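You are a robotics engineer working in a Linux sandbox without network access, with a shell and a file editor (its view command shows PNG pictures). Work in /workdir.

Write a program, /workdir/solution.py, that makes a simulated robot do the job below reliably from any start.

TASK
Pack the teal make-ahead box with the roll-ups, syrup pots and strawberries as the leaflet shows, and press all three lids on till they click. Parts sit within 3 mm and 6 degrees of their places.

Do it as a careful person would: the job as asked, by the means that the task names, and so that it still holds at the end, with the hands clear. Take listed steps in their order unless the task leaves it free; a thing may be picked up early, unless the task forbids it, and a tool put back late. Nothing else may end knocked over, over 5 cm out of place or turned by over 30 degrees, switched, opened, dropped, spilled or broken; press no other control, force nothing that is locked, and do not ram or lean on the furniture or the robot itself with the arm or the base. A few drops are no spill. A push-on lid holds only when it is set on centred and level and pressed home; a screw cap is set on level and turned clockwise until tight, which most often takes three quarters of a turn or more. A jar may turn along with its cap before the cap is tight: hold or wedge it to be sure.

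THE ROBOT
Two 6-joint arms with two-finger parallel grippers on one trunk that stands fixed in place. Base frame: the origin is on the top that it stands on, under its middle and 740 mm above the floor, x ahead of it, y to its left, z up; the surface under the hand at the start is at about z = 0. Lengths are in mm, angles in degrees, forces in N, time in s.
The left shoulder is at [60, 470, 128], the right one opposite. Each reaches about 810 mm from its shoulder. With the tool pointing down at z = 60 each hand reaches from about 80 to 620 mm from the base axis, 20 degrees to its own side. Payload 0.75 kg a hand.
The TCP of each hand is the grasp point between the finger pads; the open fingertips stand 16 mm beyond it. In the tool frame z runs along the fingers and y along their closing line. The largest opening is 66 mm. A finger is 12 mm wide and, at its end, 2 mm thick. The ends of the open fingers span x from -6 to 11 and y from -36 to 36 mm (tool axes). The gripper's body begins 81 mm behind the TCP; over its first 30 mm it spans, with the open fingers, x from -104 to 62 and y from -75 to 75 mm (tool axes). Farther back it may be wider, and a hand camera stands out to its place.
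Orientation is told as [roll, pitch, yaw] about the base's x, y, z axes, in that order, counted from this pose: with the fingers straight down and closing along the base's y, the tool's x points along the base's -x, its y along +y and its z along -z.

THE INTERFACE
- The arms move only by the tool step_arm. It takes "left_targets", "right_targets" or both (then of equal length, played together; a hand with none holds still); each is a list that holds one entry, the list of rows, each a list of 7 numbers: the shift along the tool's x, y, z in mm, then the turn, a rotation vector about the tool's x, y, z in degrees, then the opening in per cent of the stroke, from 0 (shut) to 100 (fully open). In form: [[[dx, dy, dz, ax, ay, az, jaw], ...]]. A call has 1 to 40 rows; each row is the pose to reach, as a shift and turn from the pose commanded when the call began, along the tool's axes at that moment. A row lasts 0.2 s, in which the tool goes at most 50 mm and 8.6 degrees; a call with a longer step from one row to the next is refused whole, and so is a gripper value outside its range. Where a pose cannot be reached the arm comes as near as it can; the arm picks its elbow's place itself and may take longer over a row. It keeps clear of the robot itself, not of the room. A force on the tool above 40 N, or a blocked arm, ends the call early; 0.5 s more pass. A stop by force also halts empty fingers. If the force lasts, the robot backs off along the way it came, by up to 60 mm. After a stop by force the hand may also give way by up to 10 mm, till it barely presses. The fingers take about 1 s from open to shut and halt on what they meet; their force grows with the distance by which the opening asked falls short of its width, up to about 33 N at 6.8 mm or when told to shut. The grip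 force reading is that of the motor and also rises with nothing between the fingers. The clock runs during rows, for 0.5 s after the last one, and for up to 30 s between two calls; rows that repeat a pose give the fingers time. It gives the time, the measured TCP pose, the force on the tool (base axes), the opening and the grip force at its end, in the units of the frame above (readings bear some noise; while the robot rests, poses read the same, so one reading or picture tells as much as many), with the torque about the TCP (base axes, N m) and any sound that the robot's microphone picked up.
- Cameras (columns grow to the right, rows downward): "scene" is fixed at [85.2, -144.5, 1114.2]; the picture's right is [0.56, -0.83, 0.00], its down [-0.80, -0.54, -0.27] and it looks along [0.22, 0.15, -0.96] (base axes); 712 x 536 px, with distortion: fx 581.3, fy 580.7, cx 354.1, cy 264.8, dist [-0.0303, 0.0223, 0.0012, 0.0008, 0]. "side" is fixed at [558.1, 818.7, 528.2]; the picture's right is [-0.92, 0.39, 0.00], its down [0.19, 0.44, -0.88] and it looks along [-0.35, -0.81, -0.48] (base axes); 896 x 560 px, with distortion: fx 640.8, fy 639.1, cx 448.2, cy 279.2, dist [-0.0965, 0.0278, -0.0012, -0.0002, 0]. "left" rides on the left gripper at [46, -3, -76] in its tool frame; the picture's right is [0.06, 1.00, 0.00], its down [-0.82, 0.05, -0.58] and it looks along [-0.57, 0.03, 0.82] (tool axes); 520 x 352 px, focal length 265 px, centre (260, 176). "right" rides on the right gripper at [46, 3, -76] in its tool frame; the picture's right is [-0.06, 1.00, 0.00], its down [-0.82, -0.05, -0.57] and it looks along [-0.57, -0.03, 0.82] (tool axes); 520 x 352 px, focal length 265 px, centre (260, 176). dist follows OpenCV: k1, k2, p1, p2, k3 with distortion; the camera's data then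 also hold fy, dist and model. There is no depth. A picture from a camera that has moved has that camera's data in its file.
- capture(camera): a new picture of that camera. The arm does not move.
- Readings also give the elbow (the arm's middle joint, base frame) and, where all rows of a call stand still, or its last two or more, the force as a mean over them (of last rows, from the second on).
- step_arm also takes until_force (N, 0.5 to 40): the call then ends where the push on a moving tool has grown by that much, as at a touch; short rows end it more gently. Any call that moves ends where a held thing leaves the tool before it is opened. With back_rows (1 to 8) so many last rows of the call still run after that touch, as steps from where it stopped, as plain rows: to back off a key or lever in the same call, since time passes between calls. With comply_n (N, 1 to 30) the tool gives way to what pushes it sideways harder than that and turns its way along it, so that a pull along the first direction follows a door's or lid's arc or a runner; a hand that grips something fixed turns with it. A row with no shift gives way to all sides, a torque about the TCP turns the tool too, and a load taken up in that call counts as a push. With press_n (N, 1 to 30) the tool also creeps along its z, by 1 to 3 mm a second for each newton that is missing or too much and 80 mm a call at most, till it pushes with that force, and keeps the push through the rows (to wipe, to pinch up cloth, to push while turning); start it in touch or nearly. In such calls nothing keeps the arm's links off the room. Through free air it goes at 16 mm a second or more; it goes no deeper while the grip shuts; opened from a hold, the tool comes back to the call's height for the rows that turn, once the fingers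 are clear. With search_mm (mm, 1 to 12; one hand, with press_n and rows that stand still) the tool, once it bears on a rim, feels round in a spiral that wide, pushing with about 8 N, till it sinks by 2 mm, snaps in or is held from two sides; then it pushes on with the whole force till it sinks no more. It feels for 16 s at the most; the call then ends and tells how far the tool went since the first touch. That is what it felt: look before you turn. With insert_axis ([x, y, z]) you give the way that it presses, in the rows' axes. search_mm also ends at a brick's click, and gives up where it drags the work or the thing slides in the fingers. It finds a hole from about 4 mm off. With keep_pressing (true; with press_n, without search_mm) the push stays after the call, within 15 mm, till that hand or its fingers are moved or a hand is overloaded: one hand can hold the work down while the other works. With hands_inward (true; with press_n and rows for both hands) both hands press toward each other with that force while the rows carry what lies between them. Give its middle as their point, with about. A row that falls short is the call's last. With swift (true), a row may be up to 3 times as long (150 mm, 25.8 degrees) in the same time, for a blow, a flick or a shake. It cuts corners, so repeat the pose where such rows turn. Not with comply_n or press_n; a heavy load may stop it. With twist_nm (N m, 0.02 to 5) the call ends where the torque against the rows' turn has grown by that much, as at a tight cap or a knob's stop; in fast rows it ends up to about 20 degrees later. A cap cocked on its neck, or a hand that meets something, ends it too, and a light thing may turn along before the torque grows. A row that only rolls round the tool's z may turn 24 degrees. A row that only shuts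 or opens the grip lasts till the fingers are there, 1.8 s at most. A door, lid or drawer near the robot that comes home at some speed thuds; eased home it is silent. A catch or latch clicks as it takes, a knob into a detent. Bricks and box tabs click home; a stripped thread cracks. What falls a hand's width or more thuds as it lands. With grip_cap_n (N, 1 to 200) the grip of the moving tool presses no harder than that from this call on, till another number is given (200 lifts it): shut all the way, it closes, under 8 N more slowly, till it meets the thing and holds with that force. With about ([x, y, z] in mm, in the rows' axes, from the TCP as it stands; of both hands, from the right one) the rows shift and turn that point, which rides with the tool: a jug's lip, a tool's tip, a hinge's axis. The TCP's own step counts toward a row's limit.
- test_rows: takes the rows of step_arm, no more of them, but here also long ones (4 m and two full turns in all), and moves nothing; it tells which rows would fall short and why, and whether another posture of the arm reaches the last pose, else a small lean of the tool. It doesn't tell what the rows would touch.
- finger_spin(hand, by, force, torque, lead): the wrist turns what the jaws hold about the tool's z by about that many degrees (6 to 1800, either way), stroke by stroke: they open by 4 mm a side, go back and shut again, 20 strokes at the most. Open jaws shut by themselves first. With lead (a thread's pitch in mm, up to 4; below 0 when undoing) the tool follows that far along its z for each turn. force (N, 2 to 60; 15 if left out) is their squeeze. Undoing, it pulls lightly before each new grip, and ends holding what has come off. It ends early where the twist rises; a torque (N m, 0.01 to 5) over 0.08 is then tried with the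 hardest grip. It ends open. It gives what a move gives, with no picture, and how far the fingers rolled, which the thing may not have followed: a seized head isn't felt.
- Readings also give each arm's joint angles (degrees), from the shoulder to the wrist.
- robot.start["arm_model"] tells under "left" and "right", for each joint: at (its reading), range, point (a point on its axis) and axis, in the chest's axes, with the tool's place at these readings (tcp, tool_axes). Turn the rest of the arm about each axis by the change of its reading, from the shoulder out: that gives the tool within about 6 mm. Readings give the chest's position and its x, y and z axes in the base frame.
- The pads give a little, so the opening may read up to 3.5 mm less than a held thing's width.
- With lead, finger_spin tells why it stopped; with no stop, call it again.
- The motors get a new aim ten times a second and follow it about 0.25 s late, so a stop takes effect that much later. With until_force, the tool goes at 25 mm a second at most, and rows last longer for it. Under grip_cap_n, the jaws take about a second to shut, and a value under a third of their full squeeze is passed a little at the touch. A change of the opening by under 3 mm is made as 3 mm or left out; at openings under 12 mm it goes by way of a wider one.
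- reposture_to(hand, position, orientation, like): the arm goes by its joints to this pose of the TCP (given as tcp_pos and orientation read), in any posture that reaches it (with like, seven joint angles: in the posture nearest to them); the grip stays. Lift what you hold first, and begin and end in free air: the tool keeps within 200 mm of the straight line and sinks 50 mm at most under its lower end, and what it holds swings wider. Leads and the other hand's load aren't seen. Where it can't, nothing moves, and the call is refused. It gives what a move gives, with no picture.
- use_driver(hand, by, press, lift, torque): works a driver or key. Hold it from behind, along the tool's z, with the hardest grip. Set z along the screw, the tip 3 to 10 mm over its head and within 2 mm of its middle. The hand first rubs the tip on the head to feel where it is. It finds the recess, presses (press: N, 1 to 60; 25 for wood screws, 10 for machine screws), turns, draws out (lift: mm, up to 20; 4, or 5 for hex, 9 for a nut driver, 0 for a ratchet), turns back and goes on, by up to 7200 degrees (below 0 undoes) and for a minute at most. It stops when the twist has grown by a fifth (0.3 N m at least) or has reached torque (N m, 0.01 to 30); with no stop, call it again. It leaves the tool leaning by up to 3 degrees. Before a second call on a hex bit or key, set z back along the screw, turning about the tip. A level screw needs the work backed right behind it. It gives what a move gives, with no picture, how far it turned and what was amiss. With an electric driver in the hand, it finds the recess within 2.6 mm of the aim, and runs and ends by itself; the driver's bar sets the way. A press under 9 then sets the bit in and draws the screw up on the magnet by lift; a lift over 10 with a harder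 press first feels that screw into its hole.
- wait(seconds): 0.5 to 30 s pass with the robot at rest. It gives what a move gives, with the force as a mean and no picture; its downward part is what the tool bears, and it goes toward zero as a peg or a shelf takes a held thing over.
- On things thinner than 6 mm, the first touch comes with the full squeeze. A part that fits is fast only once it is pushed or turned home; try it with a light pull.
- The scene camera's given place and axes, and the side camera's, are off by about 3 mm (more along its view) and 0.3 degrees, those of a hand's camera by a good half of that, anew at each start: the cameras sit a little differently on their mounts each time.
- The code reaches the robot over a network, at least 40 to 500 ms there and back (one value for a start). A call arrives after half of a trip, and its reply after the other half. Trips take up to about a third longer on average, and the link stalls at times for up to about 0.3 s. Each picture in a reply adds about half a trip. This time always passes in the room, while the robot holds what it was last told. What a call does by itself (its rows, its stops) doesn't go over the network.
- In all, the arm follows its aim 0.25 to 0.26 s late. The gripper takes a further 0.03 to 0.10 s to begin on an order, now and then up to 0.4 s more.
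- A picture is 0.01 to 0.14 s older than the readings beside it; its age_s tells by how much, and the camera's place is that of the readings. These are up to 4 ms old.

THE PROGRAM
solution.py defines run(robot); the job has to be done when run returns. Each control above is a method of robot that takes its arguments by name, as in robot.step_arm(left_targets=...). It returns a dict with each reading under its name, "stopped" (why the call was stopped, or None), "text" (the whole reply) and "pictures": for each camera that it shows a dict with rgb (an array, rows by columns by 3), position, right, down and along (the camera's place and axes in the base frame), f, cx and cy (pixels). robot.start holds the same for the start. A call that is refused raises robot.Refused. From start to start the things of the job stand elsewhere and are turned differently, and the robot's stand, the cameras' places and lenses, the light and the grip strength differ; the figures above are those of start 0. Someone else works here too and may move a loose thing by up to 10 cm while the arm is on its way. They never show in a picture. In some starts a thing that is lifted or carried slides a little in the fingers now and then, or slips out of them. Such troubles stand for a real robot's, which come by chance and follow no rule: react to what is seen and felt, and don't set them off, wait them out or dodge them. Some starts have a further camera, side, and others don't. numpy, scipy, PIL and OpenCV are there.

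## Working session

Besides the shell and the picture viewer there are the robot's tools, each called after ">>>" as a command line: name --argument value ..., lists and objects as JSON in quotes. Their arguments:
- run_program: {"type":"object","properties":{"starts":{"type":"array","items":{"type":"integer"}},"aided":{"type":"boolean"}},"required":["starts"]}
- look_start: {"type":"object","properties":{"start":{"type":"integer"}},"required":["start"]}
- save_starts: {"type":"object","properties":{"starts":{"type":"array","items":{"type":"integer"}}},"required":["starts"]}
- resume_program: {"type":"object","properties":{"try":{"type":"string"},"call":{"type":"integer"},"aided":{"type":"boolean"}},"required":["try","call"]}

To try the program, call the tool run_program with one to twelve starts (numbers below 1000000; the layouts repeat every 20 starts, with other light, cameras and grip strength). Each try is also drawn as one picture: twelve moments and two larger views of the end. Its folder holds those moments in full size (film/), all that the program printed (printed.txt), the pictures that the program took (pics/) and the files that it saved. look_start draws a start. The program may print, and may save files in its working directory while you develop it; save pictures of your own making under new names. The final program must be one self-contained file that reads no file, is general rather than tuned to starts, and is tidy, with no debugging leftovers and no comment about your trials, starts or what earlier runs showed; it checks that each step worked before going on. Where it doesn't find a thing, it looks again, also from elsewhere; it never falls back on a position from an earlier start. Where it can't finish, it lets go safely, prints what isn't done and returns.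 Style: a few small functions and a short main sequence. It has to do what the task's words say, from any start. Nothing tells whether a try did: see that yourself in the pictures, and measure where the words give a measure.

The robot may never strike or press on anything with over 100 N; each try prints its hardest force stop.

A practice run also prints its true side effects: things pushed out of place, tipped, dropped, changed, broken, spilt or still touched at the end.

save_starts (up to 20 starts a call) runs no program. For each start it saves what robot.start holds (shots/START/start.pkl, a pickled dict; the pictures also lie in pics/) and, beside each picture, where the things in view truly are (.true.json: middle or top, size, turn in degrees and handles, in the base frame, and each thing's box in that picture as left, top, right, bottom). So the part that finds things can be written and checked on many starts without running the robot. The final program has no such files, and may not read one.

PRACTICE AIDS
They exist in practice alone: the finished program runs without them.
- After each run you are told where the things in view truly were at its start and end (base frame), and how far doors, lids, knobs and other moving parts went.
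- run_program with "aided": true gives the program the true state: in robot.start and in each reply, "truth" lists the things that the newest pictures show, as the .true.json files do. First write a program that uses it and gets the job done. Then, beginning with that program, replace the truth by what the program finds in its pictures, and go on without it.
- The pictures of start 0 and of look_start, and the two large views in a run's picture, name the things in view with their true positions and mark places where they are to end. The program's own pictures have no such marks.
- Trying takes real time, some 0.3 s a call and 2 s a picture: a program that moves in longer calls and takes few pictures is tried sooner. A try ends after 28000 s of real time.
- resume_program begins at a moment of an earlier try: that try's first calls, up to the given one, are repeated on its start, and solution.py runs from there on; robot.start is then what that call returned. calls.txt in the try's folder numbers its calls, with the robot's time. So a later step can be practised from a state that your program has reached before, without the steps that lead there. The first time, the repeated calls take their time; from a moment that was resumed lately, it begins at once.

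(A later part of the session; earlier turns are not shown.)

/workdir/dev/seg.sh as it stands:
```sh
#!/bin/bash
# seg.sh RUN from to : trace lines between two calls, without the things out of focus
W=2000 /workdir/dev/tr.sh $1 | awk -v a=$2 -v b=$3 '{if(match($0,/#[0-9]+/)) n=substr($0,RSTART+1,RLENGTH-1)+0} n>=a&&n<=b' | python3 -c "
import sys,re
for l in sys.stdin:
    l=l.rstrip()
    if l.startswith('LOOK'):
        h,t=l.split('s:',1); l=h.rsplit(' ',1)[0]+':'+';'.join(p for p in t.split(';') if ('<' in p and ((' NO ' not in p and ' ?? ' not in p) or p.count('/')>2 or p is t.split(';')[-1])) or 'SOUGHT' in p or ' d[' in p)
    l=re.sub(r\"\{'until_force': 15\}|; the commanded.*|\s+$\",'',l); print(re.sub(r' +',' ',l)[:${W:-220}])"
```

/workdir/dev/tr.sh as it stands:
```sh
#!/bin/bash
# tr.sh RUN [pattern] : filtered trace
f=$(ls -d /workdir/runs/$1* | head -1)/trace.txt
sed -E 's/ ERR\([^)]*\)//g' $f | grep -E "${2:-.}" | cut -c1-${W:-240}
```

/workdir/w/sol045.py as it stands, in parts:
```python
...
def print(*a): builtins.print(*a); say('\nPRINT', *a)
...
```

```bash
cd /workdir; sed -n 606,700p runs/049_start128/trace.txt | cut -c1-260
```

```text
-- fill strawberry
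-- approach strawberry left
  #486 t=852 r (221.4 -223.8 211.0 | -70.2 tilt 31.9) o65.9 F[2.5, 1.3, 0.7] g0.1    miss [ 2.3 -1.  -0.2]
  #487 t=857 l (291.7 253.7 139.7 | 1.3 tilt 3.3) o65.9 F[2.8, -1.3, 0.0] g0.1    miss [-1.   0.7  1.3]
LOOK 190 #488 left 0.2s: box ERR(4.2 -0.1 0.1|-0.9); roll-up ERR(5.6 -0.6 0.8|-1.0); strawberry <0.95/0.95/1 0.97/0.97/1> ERR(7.6 -0.2 -0.8|1.1)
  #489 t=858 l (257.6 256.9 97.3 | 1.2 tilt 3.3) o65.9 F[1.2, -1.9, -0.1] g0.1    miss [-0.1  2.   1.3]
LOOK 191 #490 left 0.2s: box ERR(4.2 -0.1 0.1|-0.9); strawberry <0.97/0.97/1 0.99/0.99/0> ERR(7.6 -0.2 -0.8|1.0)
CHECK strawberry False offset [309.62  22.22  88.11] tries 0 rel [110.5 289.2  20.7   3.2   3.1 -88.1]
-- grasp strawberry left
  #491 t=860 l (257.1 256.9 97.0 | 1.3 tilt 3.3) o58.9 F[0.9, -1.2, -0.3] g0.1   
  #492 t=863 l (257.4 257.3 58.6 | 1.1 tilt 3.6) o58.9 F[0.2, -0.5, 1.3] g0.1 {'until_force': 15}   miss [-0.2  0.2  0.3]
LOOK 192 #493 left 0.2s: strawberry <0.99/0.99/1 0.98/0.98/0> ERR(7.6 -0.2 -0.8|0.9)
  #494 t=865 l (257.1 257.3 24.5 | 1.1 tilt 3.5) o58.9 F[-0.3, -1.0, 1.6] g0.0 {'until_force': 15}   miss [-0.5 -1.8 -0.7]
  #495 t=868 l (257.2 257.6 23.3 | 1.1 tilt 3.5) o41.3 F[-0.2, 0.8, 3.7] g3.3 {'grip_cap_n': 5}  
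  #496 t=870 l (257.4 257.5 47.7 | 1.3 tilt 3.4) o41.3 F[-0.4, -0.5, -2.7] g3.1    miss [ 0.2 -0.1 -0.6]
LOOK 193 #497 left 0.2s: strawberry <0.93/0.93/2 0.92/0.92/1> ERR(7.3 -0.3 -0.9|0.7)
-- insert strawberry left
-- carry strawberry left
  #498 t=872 l (256.2 256.6 119.3 | 1.4 tilt 3.6) o41.3 F[-1.0, 0.3, -1.9] g3.3    miss [-0.1 -0.6 -1.4]
  #499 t=878 l (146.0 -25.1 120.4 | 89.6 tilt 4.9) o41.3 F[-0.6, 3.7, -1.0] g3.4    miss [-0.2 -0.7 -0.3]
LOOK 194 #500 left 0.6s: box <0.94/0.81/4 0.93/0.86/1> ERR(4.4 0.1 0.1|-0.9); rack ERR(5.3 -0.1 0.9|-1.1); roll-up ERR(5.8 -0.3 0.8|-1.0); pot lid ERR(3.6 -0.8 1.3|0.0); strawberry ERR(3.9 -0.9 0.2|0.0); long divider ERR(4.9 -0.3 0.6|-0.8); short divider ERR(3
LOOK 195 #501 right 0.8s: box <0.90/0.82/1 0.90/0.82/1> ERR(4.4 0.1 0.1|-0.9); rack ERR(5.3 -0.0 0.9|-1.1); roll-up ERR(5.1 -0.5 0.8|-1.0); roll-up ERR(5.5 1.3 0.9|-1.2); roll-up ERR(5.5 0.5 0.7|-1.1); pot lid ERR(3.1 0.6 1.4|0.0); pot lid ERR(3.6 -0.7 1.3|0.0
  #502 t=883 l (144.6 -31.1 45.6 | 90.1 tilt 5.1) o41.3 F[0.1, -1.4, 1.1] g3.4    miss [-1.7 -1.8 -1.1]
  #503 t=884 l (147.0 -31.5 36.2 | 90.1 tilt 5.2) o41.3 F[-0.4, 0.0, 0.5] g3.9    miss [ 0.7 -1.6 -0.4]
LOOK 196 #504 left 0.4s: box <0.98/0.94/2 1.00/0.96/0> ERR(4.3 0.2 0.1|-0.9); rack ERR(5.3 0.0 0.9|-1.1); long divider ERR(4.8 -0.2 0.6|-0.8); short divider ERR(3.7 0.0 0.8|-0.8); strawberry <0.98/0.98/0 0.96/0.96/0> ERR(3.7 -1.1 -0.1|-0.1)
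LOOK 197 #505 right 0.6s: box <0.88/0.79/0 0.88/0.79/0> ERR(4.3 0.2 0.1|-0.9); rack ?? <0.36/0.45/0>; roll-up ERR(5.1 -0.5 0.8|-1.0); pot lid ERR(3.0 0.6 1.4|0.0); pot lid ERR(3.6 -0.7 1.3|0.0); strawberry ERR(3.8 -0.8 0.2|0.1); long divider ERR(4.8 -0.2 0.6|-
  #506 t=887 l (147.8 -28.4 32.4 | 90.5 tilt 4.7) o41.3 F[0.5, -3.8, -1.2] g3.0    miss [ 1.5  1.7 -2.2] OFF [2.5 9.  0.2]
  #507 t=888 l (146.3 -30.6 25.5 | 90.5 tilt 4.8) o41.3 F[0.5, 0.8, 1.1] g3.2    miss [ 0.  -0.  -1.7]
LOOK 198 #508 left 0.5s: box <1.00/0.75/1 1.00/0.76/0> ERR(4.0 -0.0 0.1|-0.9); rack ERR(4.9 -0.2 0.9|-1.1); roll-up ERR(5.2 0.4 0.7|-1.2); long divider ERR(4.5 -0.4 0.6|-0.8); strawberry <0.94/0.94/0 0.95/0.95/0> ERR(3.5 -1.0 0.4|-0.8)
LOOK 199 #509 right 0.6s: box <0.89/0.80/1 0.89/0.80/0> ERR(4.1 -0.0 0.1|-0.9); rack ERR(5.1 -0.2 0.9|-1.1); roll-up ERR(4.9 -0.7 0.8|-1.0); pot lid ERR(3.4 -0.9 1.3|0.0); strawberry ERR(3.6 -1.0 0.2|0.1); long divider ERR(4.6 -0.4 0.6|-0.8); short divider ERR
-- let_go strawberry box left
  #510 t=895 l (146.5 -30.8 25.2 | 90.6 tilt 5.0) o42.4 F[0.2, -0.8, 6.1] g0.1   
  #511 t=898 l (149.3 -24.9 83.9 | 91.0 tilt 4.4) o42.9 F[0.5, -1.2, -9.2] g0.0    miss [ -1.6   1.5 -12.2]
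-- approach strawberry right
  #512 t=902 l (218.3 167.2 204.5 | 71.8 tilt 31.2) o44.0 F[2.3, -3.2, -7.0] g0.0    miss [-1.2  2.3 -6.8]
  #513 t=903 l (220.3 165.8 208.8 | 70.2 tilt 31.8) o44.0 F[1.7, -0.8, -7.3] g0.1    miss [ 0.8  0.9 -2.5]
  #514 t=906 r (153.6 -57.7 140.3 | -90.7 tilt 3.4) o65.9 F[-0.3, -2.9, -1.1] g0.1    miss [0.5 2.5 2.4]
LOOK 200 #515 right 0.8s: box NO <0.01/0.02/0 0.01/0.02/0>; rack NO <0.01/0.06/0>; roll-up NO <0.06/0.06/1>; roll-up NO <0.01/0.01/0>; roll-up NO <0.01/0.01/0>; roll-up NO <0.07/0.07/0>; pot lid NO <0.01/0.01/0>; pot lid NO <0.01/0.01/0>; strawberry NO <0.01/0
  #516 t=908 r (151.6 -23.9 98.3 | -90.8 tilt 3.7) o65.9 F[0.0, -2.8, 0.1] g0.1    miss [0.7 1.3 2.3]
LOOK 201 #517 right 0.7s: box NO <0.02/0.03/1 0.03/0.03/0>; rack NO <0.01/0.04/0>; roll-up NO <0.10/0.10/0>; roll-up NO <0.01/0.01/0>; roll-up NO <0.01/0.01/0>; pot lid NO <0.01/0.01/0>; pot lid NO <0.01/0.02/0>; strawberry NO <0.01/0.01/0>; long divider NO <0
LOOK 202 #518 left 0.7s: box NO <0.03/0.05/0 0.03/0.06/0>; rack NO <0.04/0.05/0>; roll-up NO <0.02/0.02/0>; roll-up NO <0.01/0.01/0>; roll-up NO <0.01/0.01/0>; roll-up NO <0.02/0.02/0>; pot lid NO <0.06/0.08/0>; pot lid NO <0.04/0.05/0>; strawberry NO <0.00/0.
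PRINT Setback: the box is not where it was

-- recover
  #519 t=912 r (154.6 -26.2 153.7 | -90.9 tilt 4.3) o65.9 F[-0.9, 0.3, -2.2] g0.1   
  #520 t=916 l (253.4 484.6 245.8 | 129.2 tilt 1.4) o44.0 F[2.2, -0.1, -6.3] g0.1    miss [ 3.4 -5.4 -4.2]
  #521 t=917 l (250.5 489.3 247.1 | 129.6 tilt 0.1) o44.0 F[0.5, 0.0, -9.4] g0.2    miss [ 0.5 -0.7 -2.9]
  #522 t=919 r (171.0 -96.5 217.6 | -105.6 tilt 7.0) o65.9 F[1.0, 2.7, 0.1] g0.0   ['heard: thud, thud, thud'] miss [ 3.7 -1.5 -0.3]
LOOK 203 #523 right 1.9s: rack NO <0.01/0.03/0>; roll-up NO <0.01/0.01/0>; roll-up NO <0.01/0.01/0>; roll-up NO <0.01/0.01/0>; roll-up NO <0.01/0.01/0>; pot lid NO <0.01/0.01/0>; pot lid NO <0.01/0.01/0>; strawberry NO <0.01/0.01/0>; strawberry NO <0.01/0.01/0
  #524 t=922 l (250.2 491.5 252.9 | 129.8 tilt 0.9) o65.9 F[-0.4, 0.4, -1.7] g0.1    miss [0.2 1.5 2.9]
  #525 t=925 r (248.6 -491.6 251.7 | -129.9 tilt 0.4) o65.9 F[2.3, 0.4, 0.3] g0.0    miss [-1.4 -1.6  1.7]
  #527 t=933 l (313.5 468.9 211.3 | -88.4 tilt 7.3) o65.9 F[-0.6, 0.2, -1.8] g0.2    miss [0.3 3.6 3.7]
LOOK 204 #528 left 1.8s: box ERR(9.6 -0.6 -7.0|0.1); SOUGHT box (317.6 564.4 0.0 | -44.9 tilt 0.1)
  #529 t=937 l (265.6 475.1 208.0 | -120.1 tilt 7.1) o65.9 F[2.0, 0.4, 1.1] g0.0    miss [ 2.9 -0.5  0.4]
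LOOK 205 #530 left 2.2s: rack ERR(15.3 -1.6 -4.0|0.7); roll-up ERR(15.2 0.5 -3.3|0.9); roll-up ERR(15.8 -2.6 -5.9|0.7); roll-up ERR(13.5 -1.4 -5.1|0.7); roll-up NO <0.14/0.14/0>; pot lid NO <0.11/0.13/0>; pot lid NO <0.08/0.17/0>; strawberry NO <0.24/0.24/0>; 
-- approach strawberry left
  #531 t=942 r (249.4 -491.1 248.9 | -130.5 tilt 0.3) o65.9 F[0.2, -0.5, 0.7] g0.1    miss [-0.6 -1.1 -1.1]
  #532 t=946 l (296.1 532.8 138.4 | 136.3 tilt 3.3) o65.9 F[-2.1, -0.4, -0.5] g0.1    miss [-0.8  1.2  0.8]
LOOK 206 #533 left 0.7s: box <0.68/0.65/12 0.83/0.71/10> ERR(12.8 -3.1 -6.7|0.5); rack ERR(14.9 -1.8 -4.2|0.2); roll-up NO <0.32/0.32/1>; roll-up ERR(15.0 -2.4 -6.0|0.1); roll-up ERR(12.9 -1.4 -5.2|0.2); roll-up NO <0.04/0.04/0>; pot lid NO <0.04/0.05/0>; pot 
  #534 t=948 l (317.7 508.2 93.4 | 135.7 tilt 3.3) o65.9 F[1.0, 0.7, 1.4] g0.0    miss [-1.5  3.2 -2.6]
LOOK 207 #535 left 0.6s: box <0.65/0.56/12 0.80/0.61/4> d[ 4.4 -1.5  0.1 -0.1 -0.1 -0.9] ERR(14.6 -7.0 -6.6|-0.4); rack NO <0.12/0.22/1>; roll-up ERR(17.5 -3.3 -3.5|-0.5); roll-up ERR(16.6 -4.9 -5.8|-0.7); roll-up ERR(14.9 -4.3 -5.1|-0.6); roll-up NO <0.10/0.1
LOOK 208 #536 right 0.2s: box ?? <->; box lid ERR(0.9 -5.2 -0.0|-1.1); strawberry ?? <->
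PRINT Setback: the strawberry is not where it was

-- recover
  #537 t=952 l (321.5 513.9 157.4 | 136.8 tilt 4.4) o65.9 F[0.1, -1.0, -1.6] g0.1   
  #538 t=955 l (210.1 492.7 218.5 | -173.5 tilt 6.6) o65.9 F[0.6, 0.5, -2.2] g0.0    miss [-0.4  1.7  0.9]
LOOK 209 #539 left 2.0s: box ERR(14.3 -6.7 -6.6|-0.1); rack NO <0.04/0.14/1>; roll-up NO <0.30/0.30/0>; roll-up ?? <0.38/0.38/8>; roll-up NO <0.34/0.34/8>; roll-up NO <0.05/0.05/0>; pot lid NO <0.05/0.06/0>; pot lid NO <0.10/0.10/0>; strawberry NO <0.15/0.15/0
  #540 t=960 l (305.2 419.4 233.9 | -98.6 tilt 6.9) o65.9 F[-1.6, 0.5, -0.6] g0.0    miss [ 0.3 -0.4 -0.4]
LOOK 210 #541 left 2.0s: box ERR(14.7 -6.5 -6.6|-0.0); rack NO <0.03/0.27/0>; roll-up ?? <0.44/0.44/3>; roll-up ERR(16.7 -4.9 -5.9|-0.4); roll-up ?? <0.47/0.45/0>; roll-up NO <0.21/0.22/0>; pot lid NO <0.09/0.10/0>; pot lid NO <0.14/0.15/0>; strawberry NO <0.2
-- approach strawberry left
  #542 t=971 r (250.6 -489.9 250.5 | -130.2 tilt 0.2) o65.9 F[0.8, -0.2, -1.9] g0.1    miss [0.6 0.1 0.5]
  #543 t=977 l (286.5 497.2 145.0 | 139.4 tilt 26.7) o65.9 F[-0.3, 0.1, 1.0] g0.1    miss [-0.6  0.7  0.8]
LOOK 211 #544 left 0.7s: box <0.53/0.53/2 0.87/0.78/5> d[-4.3  1.4  0.1  0.   0.   0.7] ERR(11.8 -2.2 -6.6|0.0); rack ERR(14.2 -0.6 -4.4|-0.3); roll-up ERR(14.3 1.3 -3.9|-0.1); roll-up ERR(13.8 -0.6 -5.9|-0.3); roll-up ERR(12.0 0.1 -5.3|-0.2); roll-up NO <0.07
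  #545 t=979 l (317.2 498.2 94.3 | 139.2 tilt 26.9) o65.9 F[0.0, 0.0, 0.7] g0.1    miss [ 0.8 -1.3  0.7]
LOOK 212 #546 left 0.6s: box <0.74/0.69/18 0.92/0.74/3> d[ 3.6  0.5  0.  -0.  -0.   1.1] ERR(15.0 -3.6 -6.5|0.5); rack ERR(17.1 -2.2 -4.2|0.1); roll-up NO <0.30/0.36/3>; roll-up ?? <0.39/0.44/4>; roll-up NO <0.17/0.24/1>; roll-up NO <0.02/0.03/0>; pot lid NO <
LOOK 213 #547 right 0.2s: box ?? <->; box lid ERR(0.9 -4.8 -0.0|-1.1); strawberry ?? <->
PRINT Setback: the strawberry is not where it was

-- recover
  #548 t=982 l (311.9 475.0 152.2 | 140.5 tilt 27.8) o65.9 F[-0.4, -0.3, -1.7] g0.1   
  #549 t=989 l (308.5 432.5 217.5 | -96.2 tilt 6.7) o65.9 F[-1.8, 1.1, -1.4] g0.1    miss [-1.6 -0.2 -0.1]
LOOK 214 #550 left 2.1s: box ERR(14.6 -3.9 -6.5|0.5); rack NO <0.01/0.26/0>; roll-up NO <0.11/0.11/0>; roll-up ERR(16.8 -2.9 -5.6|0.1); roll-up ERR(14.7 -2.0 -5.1|0.2); roll-up NO <0.22/0.22/0>; pot lid NO <0.07/0.09/0>; pot lid NO <0.16/0.16/0>; strawberry NO
  #551 t=992 l (313.4 428.5 215.7 | -96.7 tilt 7.1) o65.9 F[-0.5, -0.6, 0.8] g0.1    miss [1.4 0.7 2.5]
LOOK 215 #552 left 3.3s: box ERR(14.7 -4.0 -6.5|0.5); rack NO <0.04/0.26/0>; roll-up NO <0.33/0.32/4>; roll-up ERR(16.8 -2.9 -5.5|0.1); roll-up ERR(14.8 -2.1 -5.1|0.2); roll-up NO <0.20/0.20/0>; pot lid NO <0.06/0.07/0>; pot lid NO <0.14/0.15/0>; strawberry NO
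-- approach strawberry left
  #553 t=1003 r (249.4 -489.6 250.5 | -129.7 tilt 0.2) o65.9 F[0.3, 0.2, 1.0] g0.1    miss [-0.6  0.4  0.5]
  #554 t=1007 l (344.6 481.9 141.7 | -150.8 tilt 27.2) o65.9 F[-2.0, 0.1, -0.9] g0.0    miss [-1.9 -1.9 -2.5]
LOOK 216 #555 left 0.7s: box <0.73/0.69/28 0.92/0.83/5> d[-3.6  0.7  0.  -0.   0.  -0.6] ERR(12.6 -0.2 -6.4|-0.2); rack ERR(15.2 1.6 -4.3|-0.6); roll-up NO <0.15/0.17/0>; roll-up ?? <0.47/0.48/7>; roll-up ERR(13.0 2.4 -5.1|-0.5); roll-up NO <0.01/0.02/0>; pot 
  #556 t=1009 l (355.0 516.6 93.6 | -151.3 tilt 27.0) o65.9 F[0.3, -0.1, 2.0] g0.0    miss [-1.4 -0.6 -0. ]
LOOK 217 #557 left 0.5s: box <0.83/0.75/9 0.87/0.79/1> ERR(12.9 -0.6 -6.4|-0.4); rack ERR(15.6 1.4 -4.3|-0.7); roll-up NO <0.14/0.14/0>; roll-up NO <0.29/0.29/6>; roll-up NO <0.04/0.04/0>; pot lid NO <0.04/0.04/0>; pot lid NO <0.05/0.07/0>; strawberry NO <0.25
LOOK 218 #558 right 0.2s: box ?? <->; box lid ERR(0.7 -4.9 -0.0|-1.1); strawberry ?? <->
PRINT Setback: the strawberry is not where it was

-- recover
```

View /workdir/runs/049_start128/film.png

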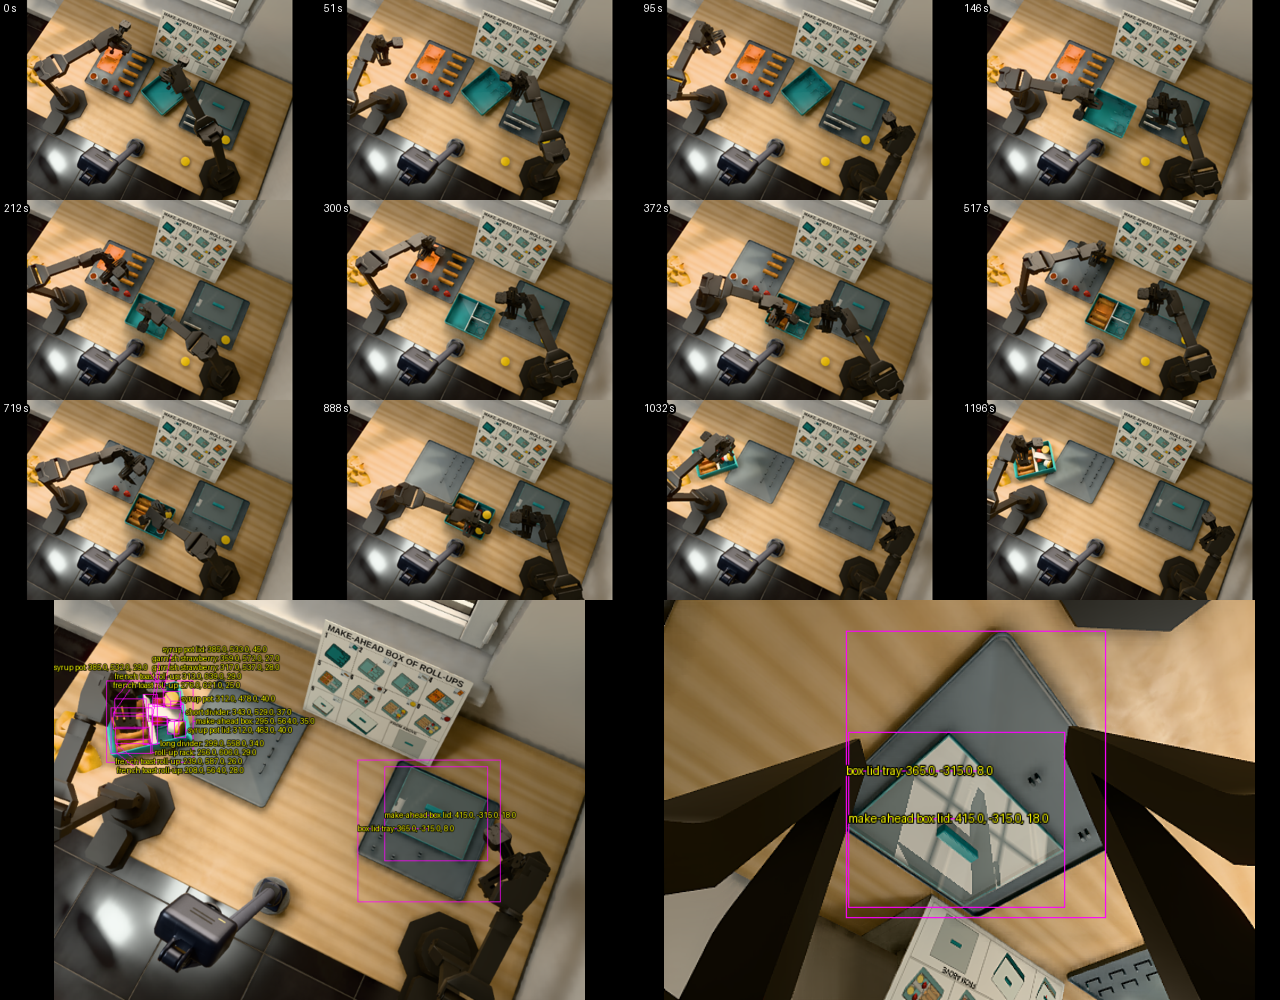

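```bash
cd /workdir; for r in runs/04[3-9]_start*; do grep -A2 -e '-- let_go strawberry box' $r/trace.txt 2>/dev/null | grep '#' | awk -v r=$r '{printf "%s", (NR%2? r" ":"")} {printf "%s | ", substr($0,1,110)} NR%2==0{print ""}'; done | sed 's/  */ /g; s/runs\///' | cut -c1-230 | head -150 > w/rel.txt; wc -l w/rel.txt; python3 - <<'E'
import re
rows=[]
for l in open('/workdir/w/rel.txt'):
    m=re.findall(r'\(([-\d.]+) ([-\d.]+) ([-\d.]+) \| ([-\d.]+) tilt ([\d.]+)\) o([\d.]+) F\[([-\d.]+), ([-\d.]+), ([-\d.]+)\]',l)
    if len(m)==2: rows.append((l.split()[0],float(m[0][2]),float(m[0][4]),float(m[0][5]),float(m[0][8]),float(m[1][5]),float(m[1][8])))
rows.sort(key=lambda r:r[1])
for r in rows[:45]: print(r)
print(len(rows)); import numpy as np; print(np.percentile([r[1] for r in rows],[5,25,50,75,95]))
E
```

```text
140 w/rel.txt
('047_start3', 23.8, 4.9, 41.9, 3.2, 49.2, -1.7)
('049_start142', 24.5, 5.8, 41.6, 3.1, 48.6, -2.1)
('049_start128', 25.2, 5.0, 42.4, 6.1, 42.9, -9.2)
('043_start100', 25.3, 0.2, 40.8, 5.7, 46.9, -1.8)
('044_start114', 25.4, 0.5, 41.7, 3.8, 49.3, -2.6)
('044_start97', 25.4, 0.5, 41.4, 1.8, 47.3, -2.1)
('049_start126', 25.6, 3.6, 41.6, 7.0, 46.7, -1.7)
('043_start100', 25.7, 0.9, 41.7, 7.9, 46.9, -2.0)
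('044_start110', 25.7, 0.6, 41.4, 3.1, 49.3, -3.0)
('045_start119', 25.8, 1.1, 42.8, 5.1, 47.2, -1.6)
('049_start126', 25.9, 5.2, 43.2, 5.6, 49.3, -1.2)
('043_start99', 26.2, 0.4, 43.2, -3.0, 46.9, -0.8)
('049_start131', 26.3, 5.7, 43.4, 3.9, 49.4, -0.6)
('045_start101', 26.4, 0.5, 42.5, 5.2, 46.8, -1.5)
('045_start119', 26.4, 0.3, 42.5, 5.7, 47.0, -1.8)
('045_start125', 26.4, 0.5, 42.3, 0.6, 47.0, -1.5)
('049_start129', 26.4, 5.9, 43.7, 4.9, 48.7, -2.1)
('044_start106', 26.5, 0.4, 42.4, 4.0, 46.7, -1.9)
('045_start125', 26.5, 0.1, 41.7, 0.5, 49.3, -2.1)
('044_start107', 26.6, 0.1, 41.2, 1.5, 47.2, -1.7)
('047_start7', 26.6, 5.8, 43.2, 5.4, 49.2, -1.6)
('045_start122', 26.7, 0.6, 42.8, 6.5, 47.5, -1.8)
('049_start134', 26.7, 5.7, 44.1, 4.7, 46.7, -1.5)
('044_start107', 26.8, 0.5, 42.6, 7.4, 47.1, -2.0)
('049_start142', 26.8, 4.7, 41.1, 2.7, 49.3, -1.6)
('044_start111', 26.9, 1.1, 42.7, -0.3, 49.0, -0.8)
('044_start113', 26.9, 0.3, 43.4, -2.5, 47.3, -2.3)
('044_start114', 26.9, 0.3, 42.6, 5.2, 46.8, -1.8)
('049_start139', 26.9, 6.7, 43.5, -4.8, 49.4, -2.0)
('043_start95', 27.0, 0.2, 41.8, 0.4, 49.0, -1.3)
('044_start109', 27.0, 0.5, 42.8, 5.2, 47.2, -2.4)
('044_start117', 27.0, 0.4, 42.3, 0.7, 49.3, -2.8)
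('049_start131', 27.0, 4.4, 42.1, -3.6, 47.1, -1.6)
('049_start137', 27.0, 4.0, 42.5, 4.5, 46.4, -1.5)
('043_start101', 27.1, 0.4, 42.9, 6.1, 48.4, -1.0)
('043_start105', 27.1, 0.5, 41.6, -0.5, 48.8, -2.1)
('044_start109', 27.1, 0.4, 42.8, 5.6, 46.8, -1.8)
('044_start110', 27.1, 0.3, 42.6, 4.2, 47.4, -1.1)
('044_start112', 27.1, 0.3, 42.9, 2.5, 47.4, -1.9)
('044_start115', 27.1, 0.3, 42.5, 0.7, 46.6, -0.8)
('045_start116', 27.1, 0.9, 42.2, 2.2, 49.5, -1.5)
('045_start123', 27.1, 0.4, 43.4, 3.3, 47.5, -1.4)
('043_start102', 27.2, 0.4, 43.1, 7.9, 47.4, -2.4)
('044_start112', 27.2, 0.8, 42.2, 3.7, 49.6, -2.1)
('045_start88', 27.2, 0.5, 40.8, 3.5, 49.2, -1.9)
140
[25.695 27.1   28.1   30.325 32.91 ]
```

```bash
cd /workdir; W=230 dev/seg.sh 049_start127 20 135
```

```text
LOOK 7 #20 right: CAL <True 0.80/0.72/4 0.91/0.80/4 0.80/0.72/4>
 #21 t=59 r (226.9 -104.8 191.5 | -113.6 tilt 32.5) o66.0 F[1.2, 2.2, 0.5] g0.0 miss [ 2.9 -0.9 -0.1]
LOOK 8 #22 right: CAL <True 0.80/0.70/7 0.92/0.82/3 0.80/0.70/7>
 #23 t=60 r (207.0 -93.2 192.7 | -119.6 tilt 32.1) o66.0 F[0.1, -0.1, 0.7] g0.0 miss [ 0.6 -0.1 1.2]
LOOK 9 #24 right: CAL <True 0.88/0.76/5 0.89/0.79/2 0.88/0.76/5>
 #25 t=63 r (195.4 30.9 188.7 | -154.0 tilt 18.9) o66.0 F[-0.3, -4.0, -1.7] g0.0 miss [-0.8 0.5 -0.5]
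LOOK 10 #26 right: CAL <True 0.93/0.72/7 0.94/0.75/0 0.93/0.72/7>
 #27 t=67 r (210.7 -177.1 208.0 | 155.7 tilt 6.9) o66.0 F[1.4, 3.2, 1.0] g0.1 miss [0.3 0.6 0.3]
LOOK 11 #28 right: box lid d[-9. 3.5 -0.1 -0. -0. -0.2]; long divider d[-2.5 3.2 0. -0. 0. 0.1]; short divider d[-0.5 3.4 0. -0. 0. -0. ]
 #29 t=71 r (250.3 -490.1 249.9 | -130.0 tilt 0.3) o66.0 F[2.3, -0.6, 0.8] g0.1 miss [ 0.3 -0.1 -0.1]
 #30 t=74 r (310.8 -417.2 212.0 | -75.1 tilt 7.0) o66.0 F[-2.3, -1.1, -1.8] g0.0 miss [ 0.6 -0.5 -0.3]
LOOK 12 #31 right: box d[-1.3 0.3 -0. 0. 0. -0.3]; pot lid d[-8.4 -5.2 -0. -0. 0. 0. ]; short divider d[-2.1 0.4 0.1 0. 0. -0. ]; pot lid <1.00/0.98/5 1.00/0.98/3> d[-6. -9.9 0. 0. 0. 0. ]
-- fill box
-- approach box left
 #32 t=79 r (268.1 -118.5 213.3 | -70.1 tilt 31.8) o66.0 F[-3.1, -1.3, -0.2] g0.2 miss [-0.9 -0.2 1.6]
 #33 t=82 l (281.8 188.4 156.0 | 166.4 tilt 0.3) o66.0 F[-1.3, 1.3, -0.9] g0.1 miss [-0.6 -0.6 -1. ]
LOOK 13 #34 left: box <0.99/0.92/1 0.99/0.92/1>; roll-up d[-1.1 0. 1.9 -0. -0. 0. ]
 #35 t=83 l (317.4 181.0 96.5 | 166.7 tilt 0.3) o66.0 F[0.2, 0.0, 1.2] g0.1 miss [1.8 0. 0.5]
LOOK 14 #36 left: box <0.97/0.91/0 0.98/0.91/0>
CHECK box False offset [111.13 0.05 76.57] tries 0 rel [-14.5 110.2 -0.3 -0. 0.1 76.6]
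-- grasp box left
 #37 t=85 l (317.7 181.7 95.4 | 166.7 tilt 0.2) o18.7 F[0.4, 1.0, 0.1] g0.1
 #38 t=87 l (315.8 182.4 76.3 | 166.9 tilt 0.3) o18.7 F[1.0, 0.0, 0.9] g0.2 miss [ 0. 1.4 -0.7]
LOOK 15 #39 left: box <0.95/0.92/1 0.95/0.93/0>
 #40 t=89 l (313.9 180.3 46.2 | 166.7 tilt 0.3) o18.7 F[0.3, -0.4, 0.7] g0.1 miss [-1.9 -0.8 0.5]
 #41 t=91 l (313.8 180.8 45.3 | 166.6 tilt 0.3) o3.6 F[1.8, -1.2, 5.5] g33.1 {'grip_cap_n': 200}
 #42 t=92 l (313.2 180.6 70.0 | 166.4 tilt 0.7) o3.6 F[0.1, 0.1, 0.1] g32.4 miss [-0.6 -0.2 -0.3]
LOOK 16 #43 left: box <0.87/0.87/3 0.87/0.85/1>
-- insert box left
-- carry box left
 #44 t=95 l (311.8 179.3 144.9 | 165.9 tilt 1.2) o4.2 F[-0.2, -0.6, -4.2] g33.1 miss [-1.8 -1.2 -2.9]
 #45 t=98 l (287.1 88.5 143.6 | 90.9 tilt 0.7) o3.9 F[-1.1, 2.5, -1.7] g33.2 miss [ 0.5 0.5 -2. ]
LOOK 17 #46 left: box NO <0.07/0.07/0 - 0.19/0.19/1>
LOOK 18 #47 right: box NO <0.04/0.06/0 0.05/0.07/1 0.17/0.19/11>
 #48 t=102 l (302.1 132.6 147.1 | 126.7 tilt 0.3) o0.0 F[0.5, -0.2, 0.2] g25.8 stopped in row 7 (left hand): the held thing left the tool
PRINT Setback: stopped in row 7 (left hand): the held thing left the tool
-- recover
 #49 t=104 l (196.3 163.9 223.8 | 113.4 tilt 7.9) o66.0 F[0.8, -2.0, 0.4] g0.0 miss [ 0.1 -0.3 5.9]
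LOOK 19 #50 left: short divider d[-1.4 -0.1 0.1 0. -0. 0. ]; box d[-2. -0.2 -0.2 0. -0.1 -0. ]; SOUGHT box (243.4 87.9 -0.2 | -65.0 tilt 0.1)
 #51 t=109 r (249.0 -492.0 252.2 | -130.3 tilt 0.1) o66.0 F[2.2, -0.4, 0.6] g0.1 miss [-1. -2. 2.2]
 #52 t=112 l (148.8 132.3 207.1 | 156.0 tilt 6.9) o66.0 F[-0.2, 2.1, -1.1] g0.1 miss [ 0.1 -0.8 -0.7]
LOOK 20 #53 left: pot lid d[ 1.5 -1.5 0.2 -0. -0. -0. ]; SOUGHT box (240.9 89.6 -0.2 | -65.2 tilt 0.0)
-- approach box left
 #54 t=118 r (269.6 -118.6 212.5 | -69.4 tilt 31.7) o66.0 F[-1.2, -1.7, -1.0] g0.0 miss [ 0.5 -0.4 0.8]
 #55 t=120 l (163.7 179.6 158.1 | -155.5 tilt 0.4) o66.0 F[1.3, -2.1, 1.4] g0.2 miss [-0.6 0.6 1.3]
LOOK 21 #56 left: box <0.93/0.88/8 0.93/0.91/3>; roll-up d[-2.3 0.3 1. 0. 0. -0. ]
 #57 t=122 l (196.6 192.5 96.3 | -154.8 tilt 0.3) o66.0 F[0.0, -0.7, 1.5] g0.0 miss [ 0.2 -0.9 0.3]
LOOK 22 #58 left: box <0.96/0.94/3 0.97/0.95/1>
CHECK box False offset [49.17 -0.38 25.05] tries 1 rel [-14.5 47. -0.5 -0.1 -0. 25.1]
-- grasp box left
 #59 t=124 l (196.8 193.4 94.7 | -154.9 tilt 0.1) o18.7 F[-0.3, 0.2, 1.0] g0.1
 #60 t=126 l (196.9 192.7 77.0 | -154.9 tilt 0.1) o18.7 F[0.4, 0.2, 1.0] g0.0 miss [ 0.2 -0.7 0.4]
LOOK 23 #61 left: box <0.94/0.94/1 0.93/0.92/0>
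 #62 t=128 l (196.8 194.1 44.7 | -154.9 tilt 0.2) o18.7 F[0.7, -0.4, 1.2] g0.0 miss [-0. 0.8 -0.7]
 #63 t=130 l (196.7 194.2 43.9 | -154.9 tilt 0.1) o3.6 F[-1.4, 0.1, 3.0] g33.0 {'grip_cap_n': 200}
 #64 t=131 l (194.5 197.4 64.6 | -154.7 tilt 0.7) o3.6 F[-0.1, 0.1, -5.4] g33.3 miss [-2.2 3.2 -4.3]
LOOK 24 #65 left: box <0.91/0.91/0 0.92/0.92/0>
-- insert box left
-- carry box left
 #66 t=134 l (193.6 200.1 142.1 | -154.7 tilt 1.3) o3.6 F[0.1, -0.5, -4.9] g33.3 miss [-1.7 2.7 -4.8]
 #67 t=136 l (197.7 190.5 140.4 | 179.8 tilt 0.7) o3.6 F[-1.4, 1.4, -3.3] g33.5 miss [-0.6 2.2 -4.1]
LOOK 25 #68 left: box <0.81/0.81/0 0.80/0.80/0>
LOOK 26 #69 right: box <0.89/0.80/7 0.92/0.83/1> d[-0.7 0.2 -2.1 -0.4 1. 0.1]
 #70 t=140 l (197.0 189.8 68.9 | 179.8 tilt 0.6) o3.6 F[1.0, -0.5, -1.3] g32.7 miss [-0.9 1.4 0.4]
 #71 t=141 l (197.6 189.0 58.2 | 179.8 tilt 0.6) o3.6 F[0.2, 0.0, -2.0] g32.9 miss [-0.3 0.7 -0.3]
LOOK 27 #72 left: box <0.84/0.84/0 0.84/0.84/0>
LOOK 28 #73 right: box <0.79/0.76/7 0.82/0.79/3>
 #74 t=143 l (198.2 188.1 56.8 | 179.8 tilt 1.2) o3.6 F[0.1, -1.0, -2.2] g32.6 miss [ 0.3 -0.2 0.2] OFF [ 0.3 13. 0.2]
 #75 t=144 l (197.7 189.1 49.1 | 179.9 tilt 1.5) o3.6 F[0.1, 0.1, -0.3] g32.6 miss [-0.3 0.8 -0. ]
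LOOK 29 #76 left: box <0.88/0.88/0 0.87/0.87/0>
LOOK 30 #77 right: box <0.79/0.78/2 0.79/0.78/1>
 #78 t=146 l (198.3 188.3 43.9 | 180.0 tilt 1.5) o3.6 F[1.2, 1.0, 2.4] g32.9 miss [0.3 0. 0.3] OFF [0.5 0.9 0.4]
-- let_go box left
 #79 t=148 l (198.2 188.6 42.7 | -179.9 tilt 1.3) o18.7 F[0.0, 1.7, 1.2] g0.1
 #80 t=150 l (199.0 187.9 97.1 | -179.4 tilt 1.9) o18.7 F[-0.2, -0.4, -1.2] g0.0 miss [ 0.9 -1.9 1.1]
-- approach box left
 #81 t=151 l (163.1 186.8 157.7 | -179.4 tilt 0.7) o66.0 F[0.8, -0.7, -2.3] g0.0 miss [ 0. -1.6 0.7]
LOOK 31 #82 left: box <0.96/0.94/3 0.96/0.94/3>
 #83 t=153 l (198.2 188.5 97.5 | -180.0 tilt 0.4) o66.0 F[0.6, -0.6, 1.2] g0.1 miss [ 0.1 -0.6 1.5]
LOOK 32 #84 left: box <0.96/0.95/1 0.96/0.95/1>
CHECK box True offset [0.56 0.15 0.12] tries 2 rel [-0.6 0.1 -0.2 -0.1 -0.1 -0. ]
-- fill long divider
-- approach long divider right
 #85 t=159 l (268.9 261.1 212.1 | 69.8 tilt 32.0) o66.0 F[0.5, -0.4, -1.9] g0.0 miss [ 0.9 -0.8 0.8]
 #86 t=161 r (279.5 -215.7 139.6 | -89.9 tilt 20.1) o66.0 F[2.1, 2.1, -0.8] g0.1 miss [-0.9 0.4 0.1]
LOOK 33 #87 right: short divider d[-3.4 -0.1 -0. 0. 0. -0.3]; long divider <0.68/0.68/0 0.70/0.70/0>
 #88 t=163 r (279.0 -165.2 97.7 | -90.3 tilt 20.0) o66.0 F[-1.1, -1.4, -0.3] g0.0 miss [-1.4 -1.9 1.6]
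LOOK 34 #89 right: long divider <0.63/0.64/1 0.63/0.64/0>
CHECK long divider False offset [228.93 0.6 89.96] tries 0 rel [ 85.4 -212.4 0.5 0.1 0.1 90. ]
-- grasp long divider right
 #90 t=166 r (279.5 -164.9 97.6 | -90.2 tilt 20.1) o28.1 F[-0.9, -0.7, 0.2] g0.0
 #91 t=168 r (279.9 -154.2 71.4 | -90.4 tilt 20.2) o28.1 F[0.5, 0.1, 1.9] g0.1 miss [-0.4 0.3 -0.3]
LOOK 35 #92 right: long divider <0.54/0.57/0 0.56/0.58/0>
 #93 t=170 r (279.0 -144.4 45.6 | -90.3 tilt 20.0) o28.1 F[0.3, 0.1, 1.1] g0.0 miss [-1.4 1.2 -1.4]
 #94 t=171 r (278.3 -145.0 44.8 | -90.0 tilt 19.9) o7.0 F[1.2, 0.3, 2.8] g32.9 {'grip_cap_n': 200}
 #95 t=173 r (278.7 -143.0 69.1 | -90.1 tilt 19.8) o7.0 F[-0.2, 0.1, -3.0] g32.8 miss [ 0.4 2. -0.7]
LOOK 36 #96 right: long divider <0.62/0.65/1 0.61/0.63/1>
-- insert long divider right
-- carry long divider right
 #97 t=176 r (278.4 -141.2 139.3 | -89.8 tilt 20.0) o7.0 F[-0.5, 0.6, -2.2] g33.2 miss [-0.5 2. -1.1]
 #98 t=180 r (191.4 69.3 141.3 | -179.7 tilt 19.7) o2.9 F[-0.4, -5.3, -1.5] g32.9 miss [-3.9 1.5 1.2]
LOOK 37 #99 right: box <0.87/0.83/4 0.90/0.84/3>; long divider ?? <0.41/0.44/0 0.41/0.46/1 0.43/0.47/1>
LOOK 38 #100 left: box <0.75/0.69/2 0.76/0.70/1>; long divider <0.51/0.48/6 0.70/0.68/14> d[ 0.9 0.2 -1.2 0. -1.6 -0. ]
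PRINT Setback: the long divider is not between the fingers
-- recover
 #101 t=186 r (250.3 -489.1 249.9 | -129.9 tilt 0.1) o2.9 F[1.4, 0.1, 1.1] g33.2 miss [ 0.3 0.9 -0.1]
 #102 t=189 l (161.8 169.8 217.1 | 108.4 tilt 6.9) o66.0 F[-0.3, 2.1, -0.7] g0.1 miss [ 0.5 0.2 -0.9]
LOOK 39 #103 left: SOUGHT long divider MISSING
 #104 t=195 l (247.7 491.2 251.2 | 129.9 tilt 0.2) o66.0 F[2.4, 0.1, 1.4] g0.0 miss [-2.3 1.2 1.2]
 #105 t=196 r (249.6 -489.0 249.0 | -129.9 tilt 0.3) o2.9 F[0.3, -0.4, -0.4] g32.4 miss [-0.4 1. -1. ]
 #107 t=203 r (169.3 30.9 160.0 | -101.8 tilt 27.1) o65.5 F[-0.7, -2.6, -1.0] g0.0 miss [ 2.4 -0.7 0.2]
LOOK 40 #108 right: SOUGHT long divider MISSING
 #109 t=207 r (187.6 -132.7 213.4 | -110.4 tilt 6.9) o65.5 F[0.9, 2.2, 0.4] g0.1 miss [1. 0.5 1.4]
LOOK 41 #110 right: SOUGHT long divider (193.7 -33.7 4.0 | -0.1 tilt 0.0)
 #111 t=212 r (238.0 -128.2 211.2 | -67.1 tilt 7.1) o65.5 F[-0.9, -1.6, -2.3] g0.1 miss [ 0.3 0.2 -0.8]
LOOK 42 #112 right: SOUGHT long divider MISSING
 #113 t=218 l (242.0 167.3 208.0 | 120.8 tilt 6.9) o66.0 F[0.1, 1.9, -1.2] g0.1 miss [-0.3 1. 0.1]
LOOK 43 #114 left: SOUGHT long divider MISSING
 #115 t=223 r (248.9 -488.8 250.8 | -129.7 tilt 0.4) o65.5 F[1.8, 0.1, 0.8] g0.1 miss [-1.1 1.2 0.8]
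 #116 t=224 l (220.2 96.0 217.4 | 112.9 tilt 7.0) o66.0 F[-0.1, 2.2, -0.8] g0.1 miss [-0.6 -1.4 -0.5]
LOOK 44 #117 left: SOUGHT long divider MISSING
 #118 t=230 l (252.5 489.8 249.8 | 129.8 tilt 0.1) o66.0 F[1.7, -0.1, 1.4] g0.1 miss [ 2.5 -0.2 -0.2]
 #119 t=233 r (111.1 -105.4 218.2 | -97.4 tilt 7.0) o65.5 F[-1.0, -3.2, -0.5] g0.0 miss [ 0.8 -1.5 0.3]
LOOK 45 #120 right: long divider d[ 1.7 0. -0. -0. 0. -0. ]; SOUGHT long divider (331.9 -79.3 4.3 | -0.2 tilt 0.0)
 #121 t=239 r (347.0 -181.2 213.3 | -84.6 tilt 7.1) o65.5 F[-2.0, -1.8, -1.5] g0.0 miss [2.2 1.6 1. ]
LOOK 46 #122 right: long divider d[ 1.4 -0.1 0. -0. -0. -0.2]; SOUGHT long divider (235.2 -156.6 4.3 | 89.6 tilt 0.0)
 #123 t=246 r (135.4 -188.8 212.9 | -164.3 tilt 7.1) o65.5 F[0.6, 3.5, -0.5] g0.0 miss [-0.4 -0.4 0.6]
LOOK 47 #124 right: SOUGHT long divider MISSING
 #125 t=252 l (259.2 254.6 218.8 | 92.3 tilt 7.1) o66.0 F[-1.0, 1.4, -1.4] g0.1 miss [ 0.8 -0.4 0.8]
LOOK 48 #126 left: SOUGHT long divider (376.5 252.9 4.3 | 0.6 tilt 0.0)
 #127 t=257 l (351.0 352.3 211.9 | 105.3 tilt 7.0) o66.0 F[-2.0, 1.3, -1.5] g0.0 miss [ 0.6 -2.3 -0.4]
LOOK 49 #128 left: SOUGHT long divider (416.2 267.9 4.3 | 0.6 tilt 0.0)
 #129 t=262 l (342.9 343.5 211.4 | 135.6 tilt 6.9) o66.0 F[2.6, -0.9, 0.8] g0.1 miss [-0. 0.4 -0.9]
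LOOK 50 #130 left: SOUGHT long divider (381.7 264.0 4.3 | 0.7 tilt 0.0)
-- approach long divider left
 #131 t=270 r (270.1 -125.1 211.2 | -70.1 tilt 31.7) o65.5 F[-1.7, -2.8, -1.3] g0.1 miss [ 1.2 1.3 -0.4]
 #132 t=272 l (349.4 264.5 150.7 | -179.3 tilt 0.2) o66.0 F[-2.3, 2.0, -0.9] g0.0 miss [-0.3 0.8 -0.6]
LOOK 51 #133 left: long divider NO <0.04/0.05/0 0.31/0.27/4 0.04/0.04/0>
PRINT Setback: the long divider is not where it was
-- recover
 #134 t=276 l (335.7 358.6 218.9 | 117.4 tilt 7.0) o66.0 F[2.0, -1.1, -0.5] g0.2 miss [0.3 0.5 0.9]
LOOK 52 #135 left: SOUGHT long divider (384.9 267.2 4.3 | 0.7 tilt 0.0)
```

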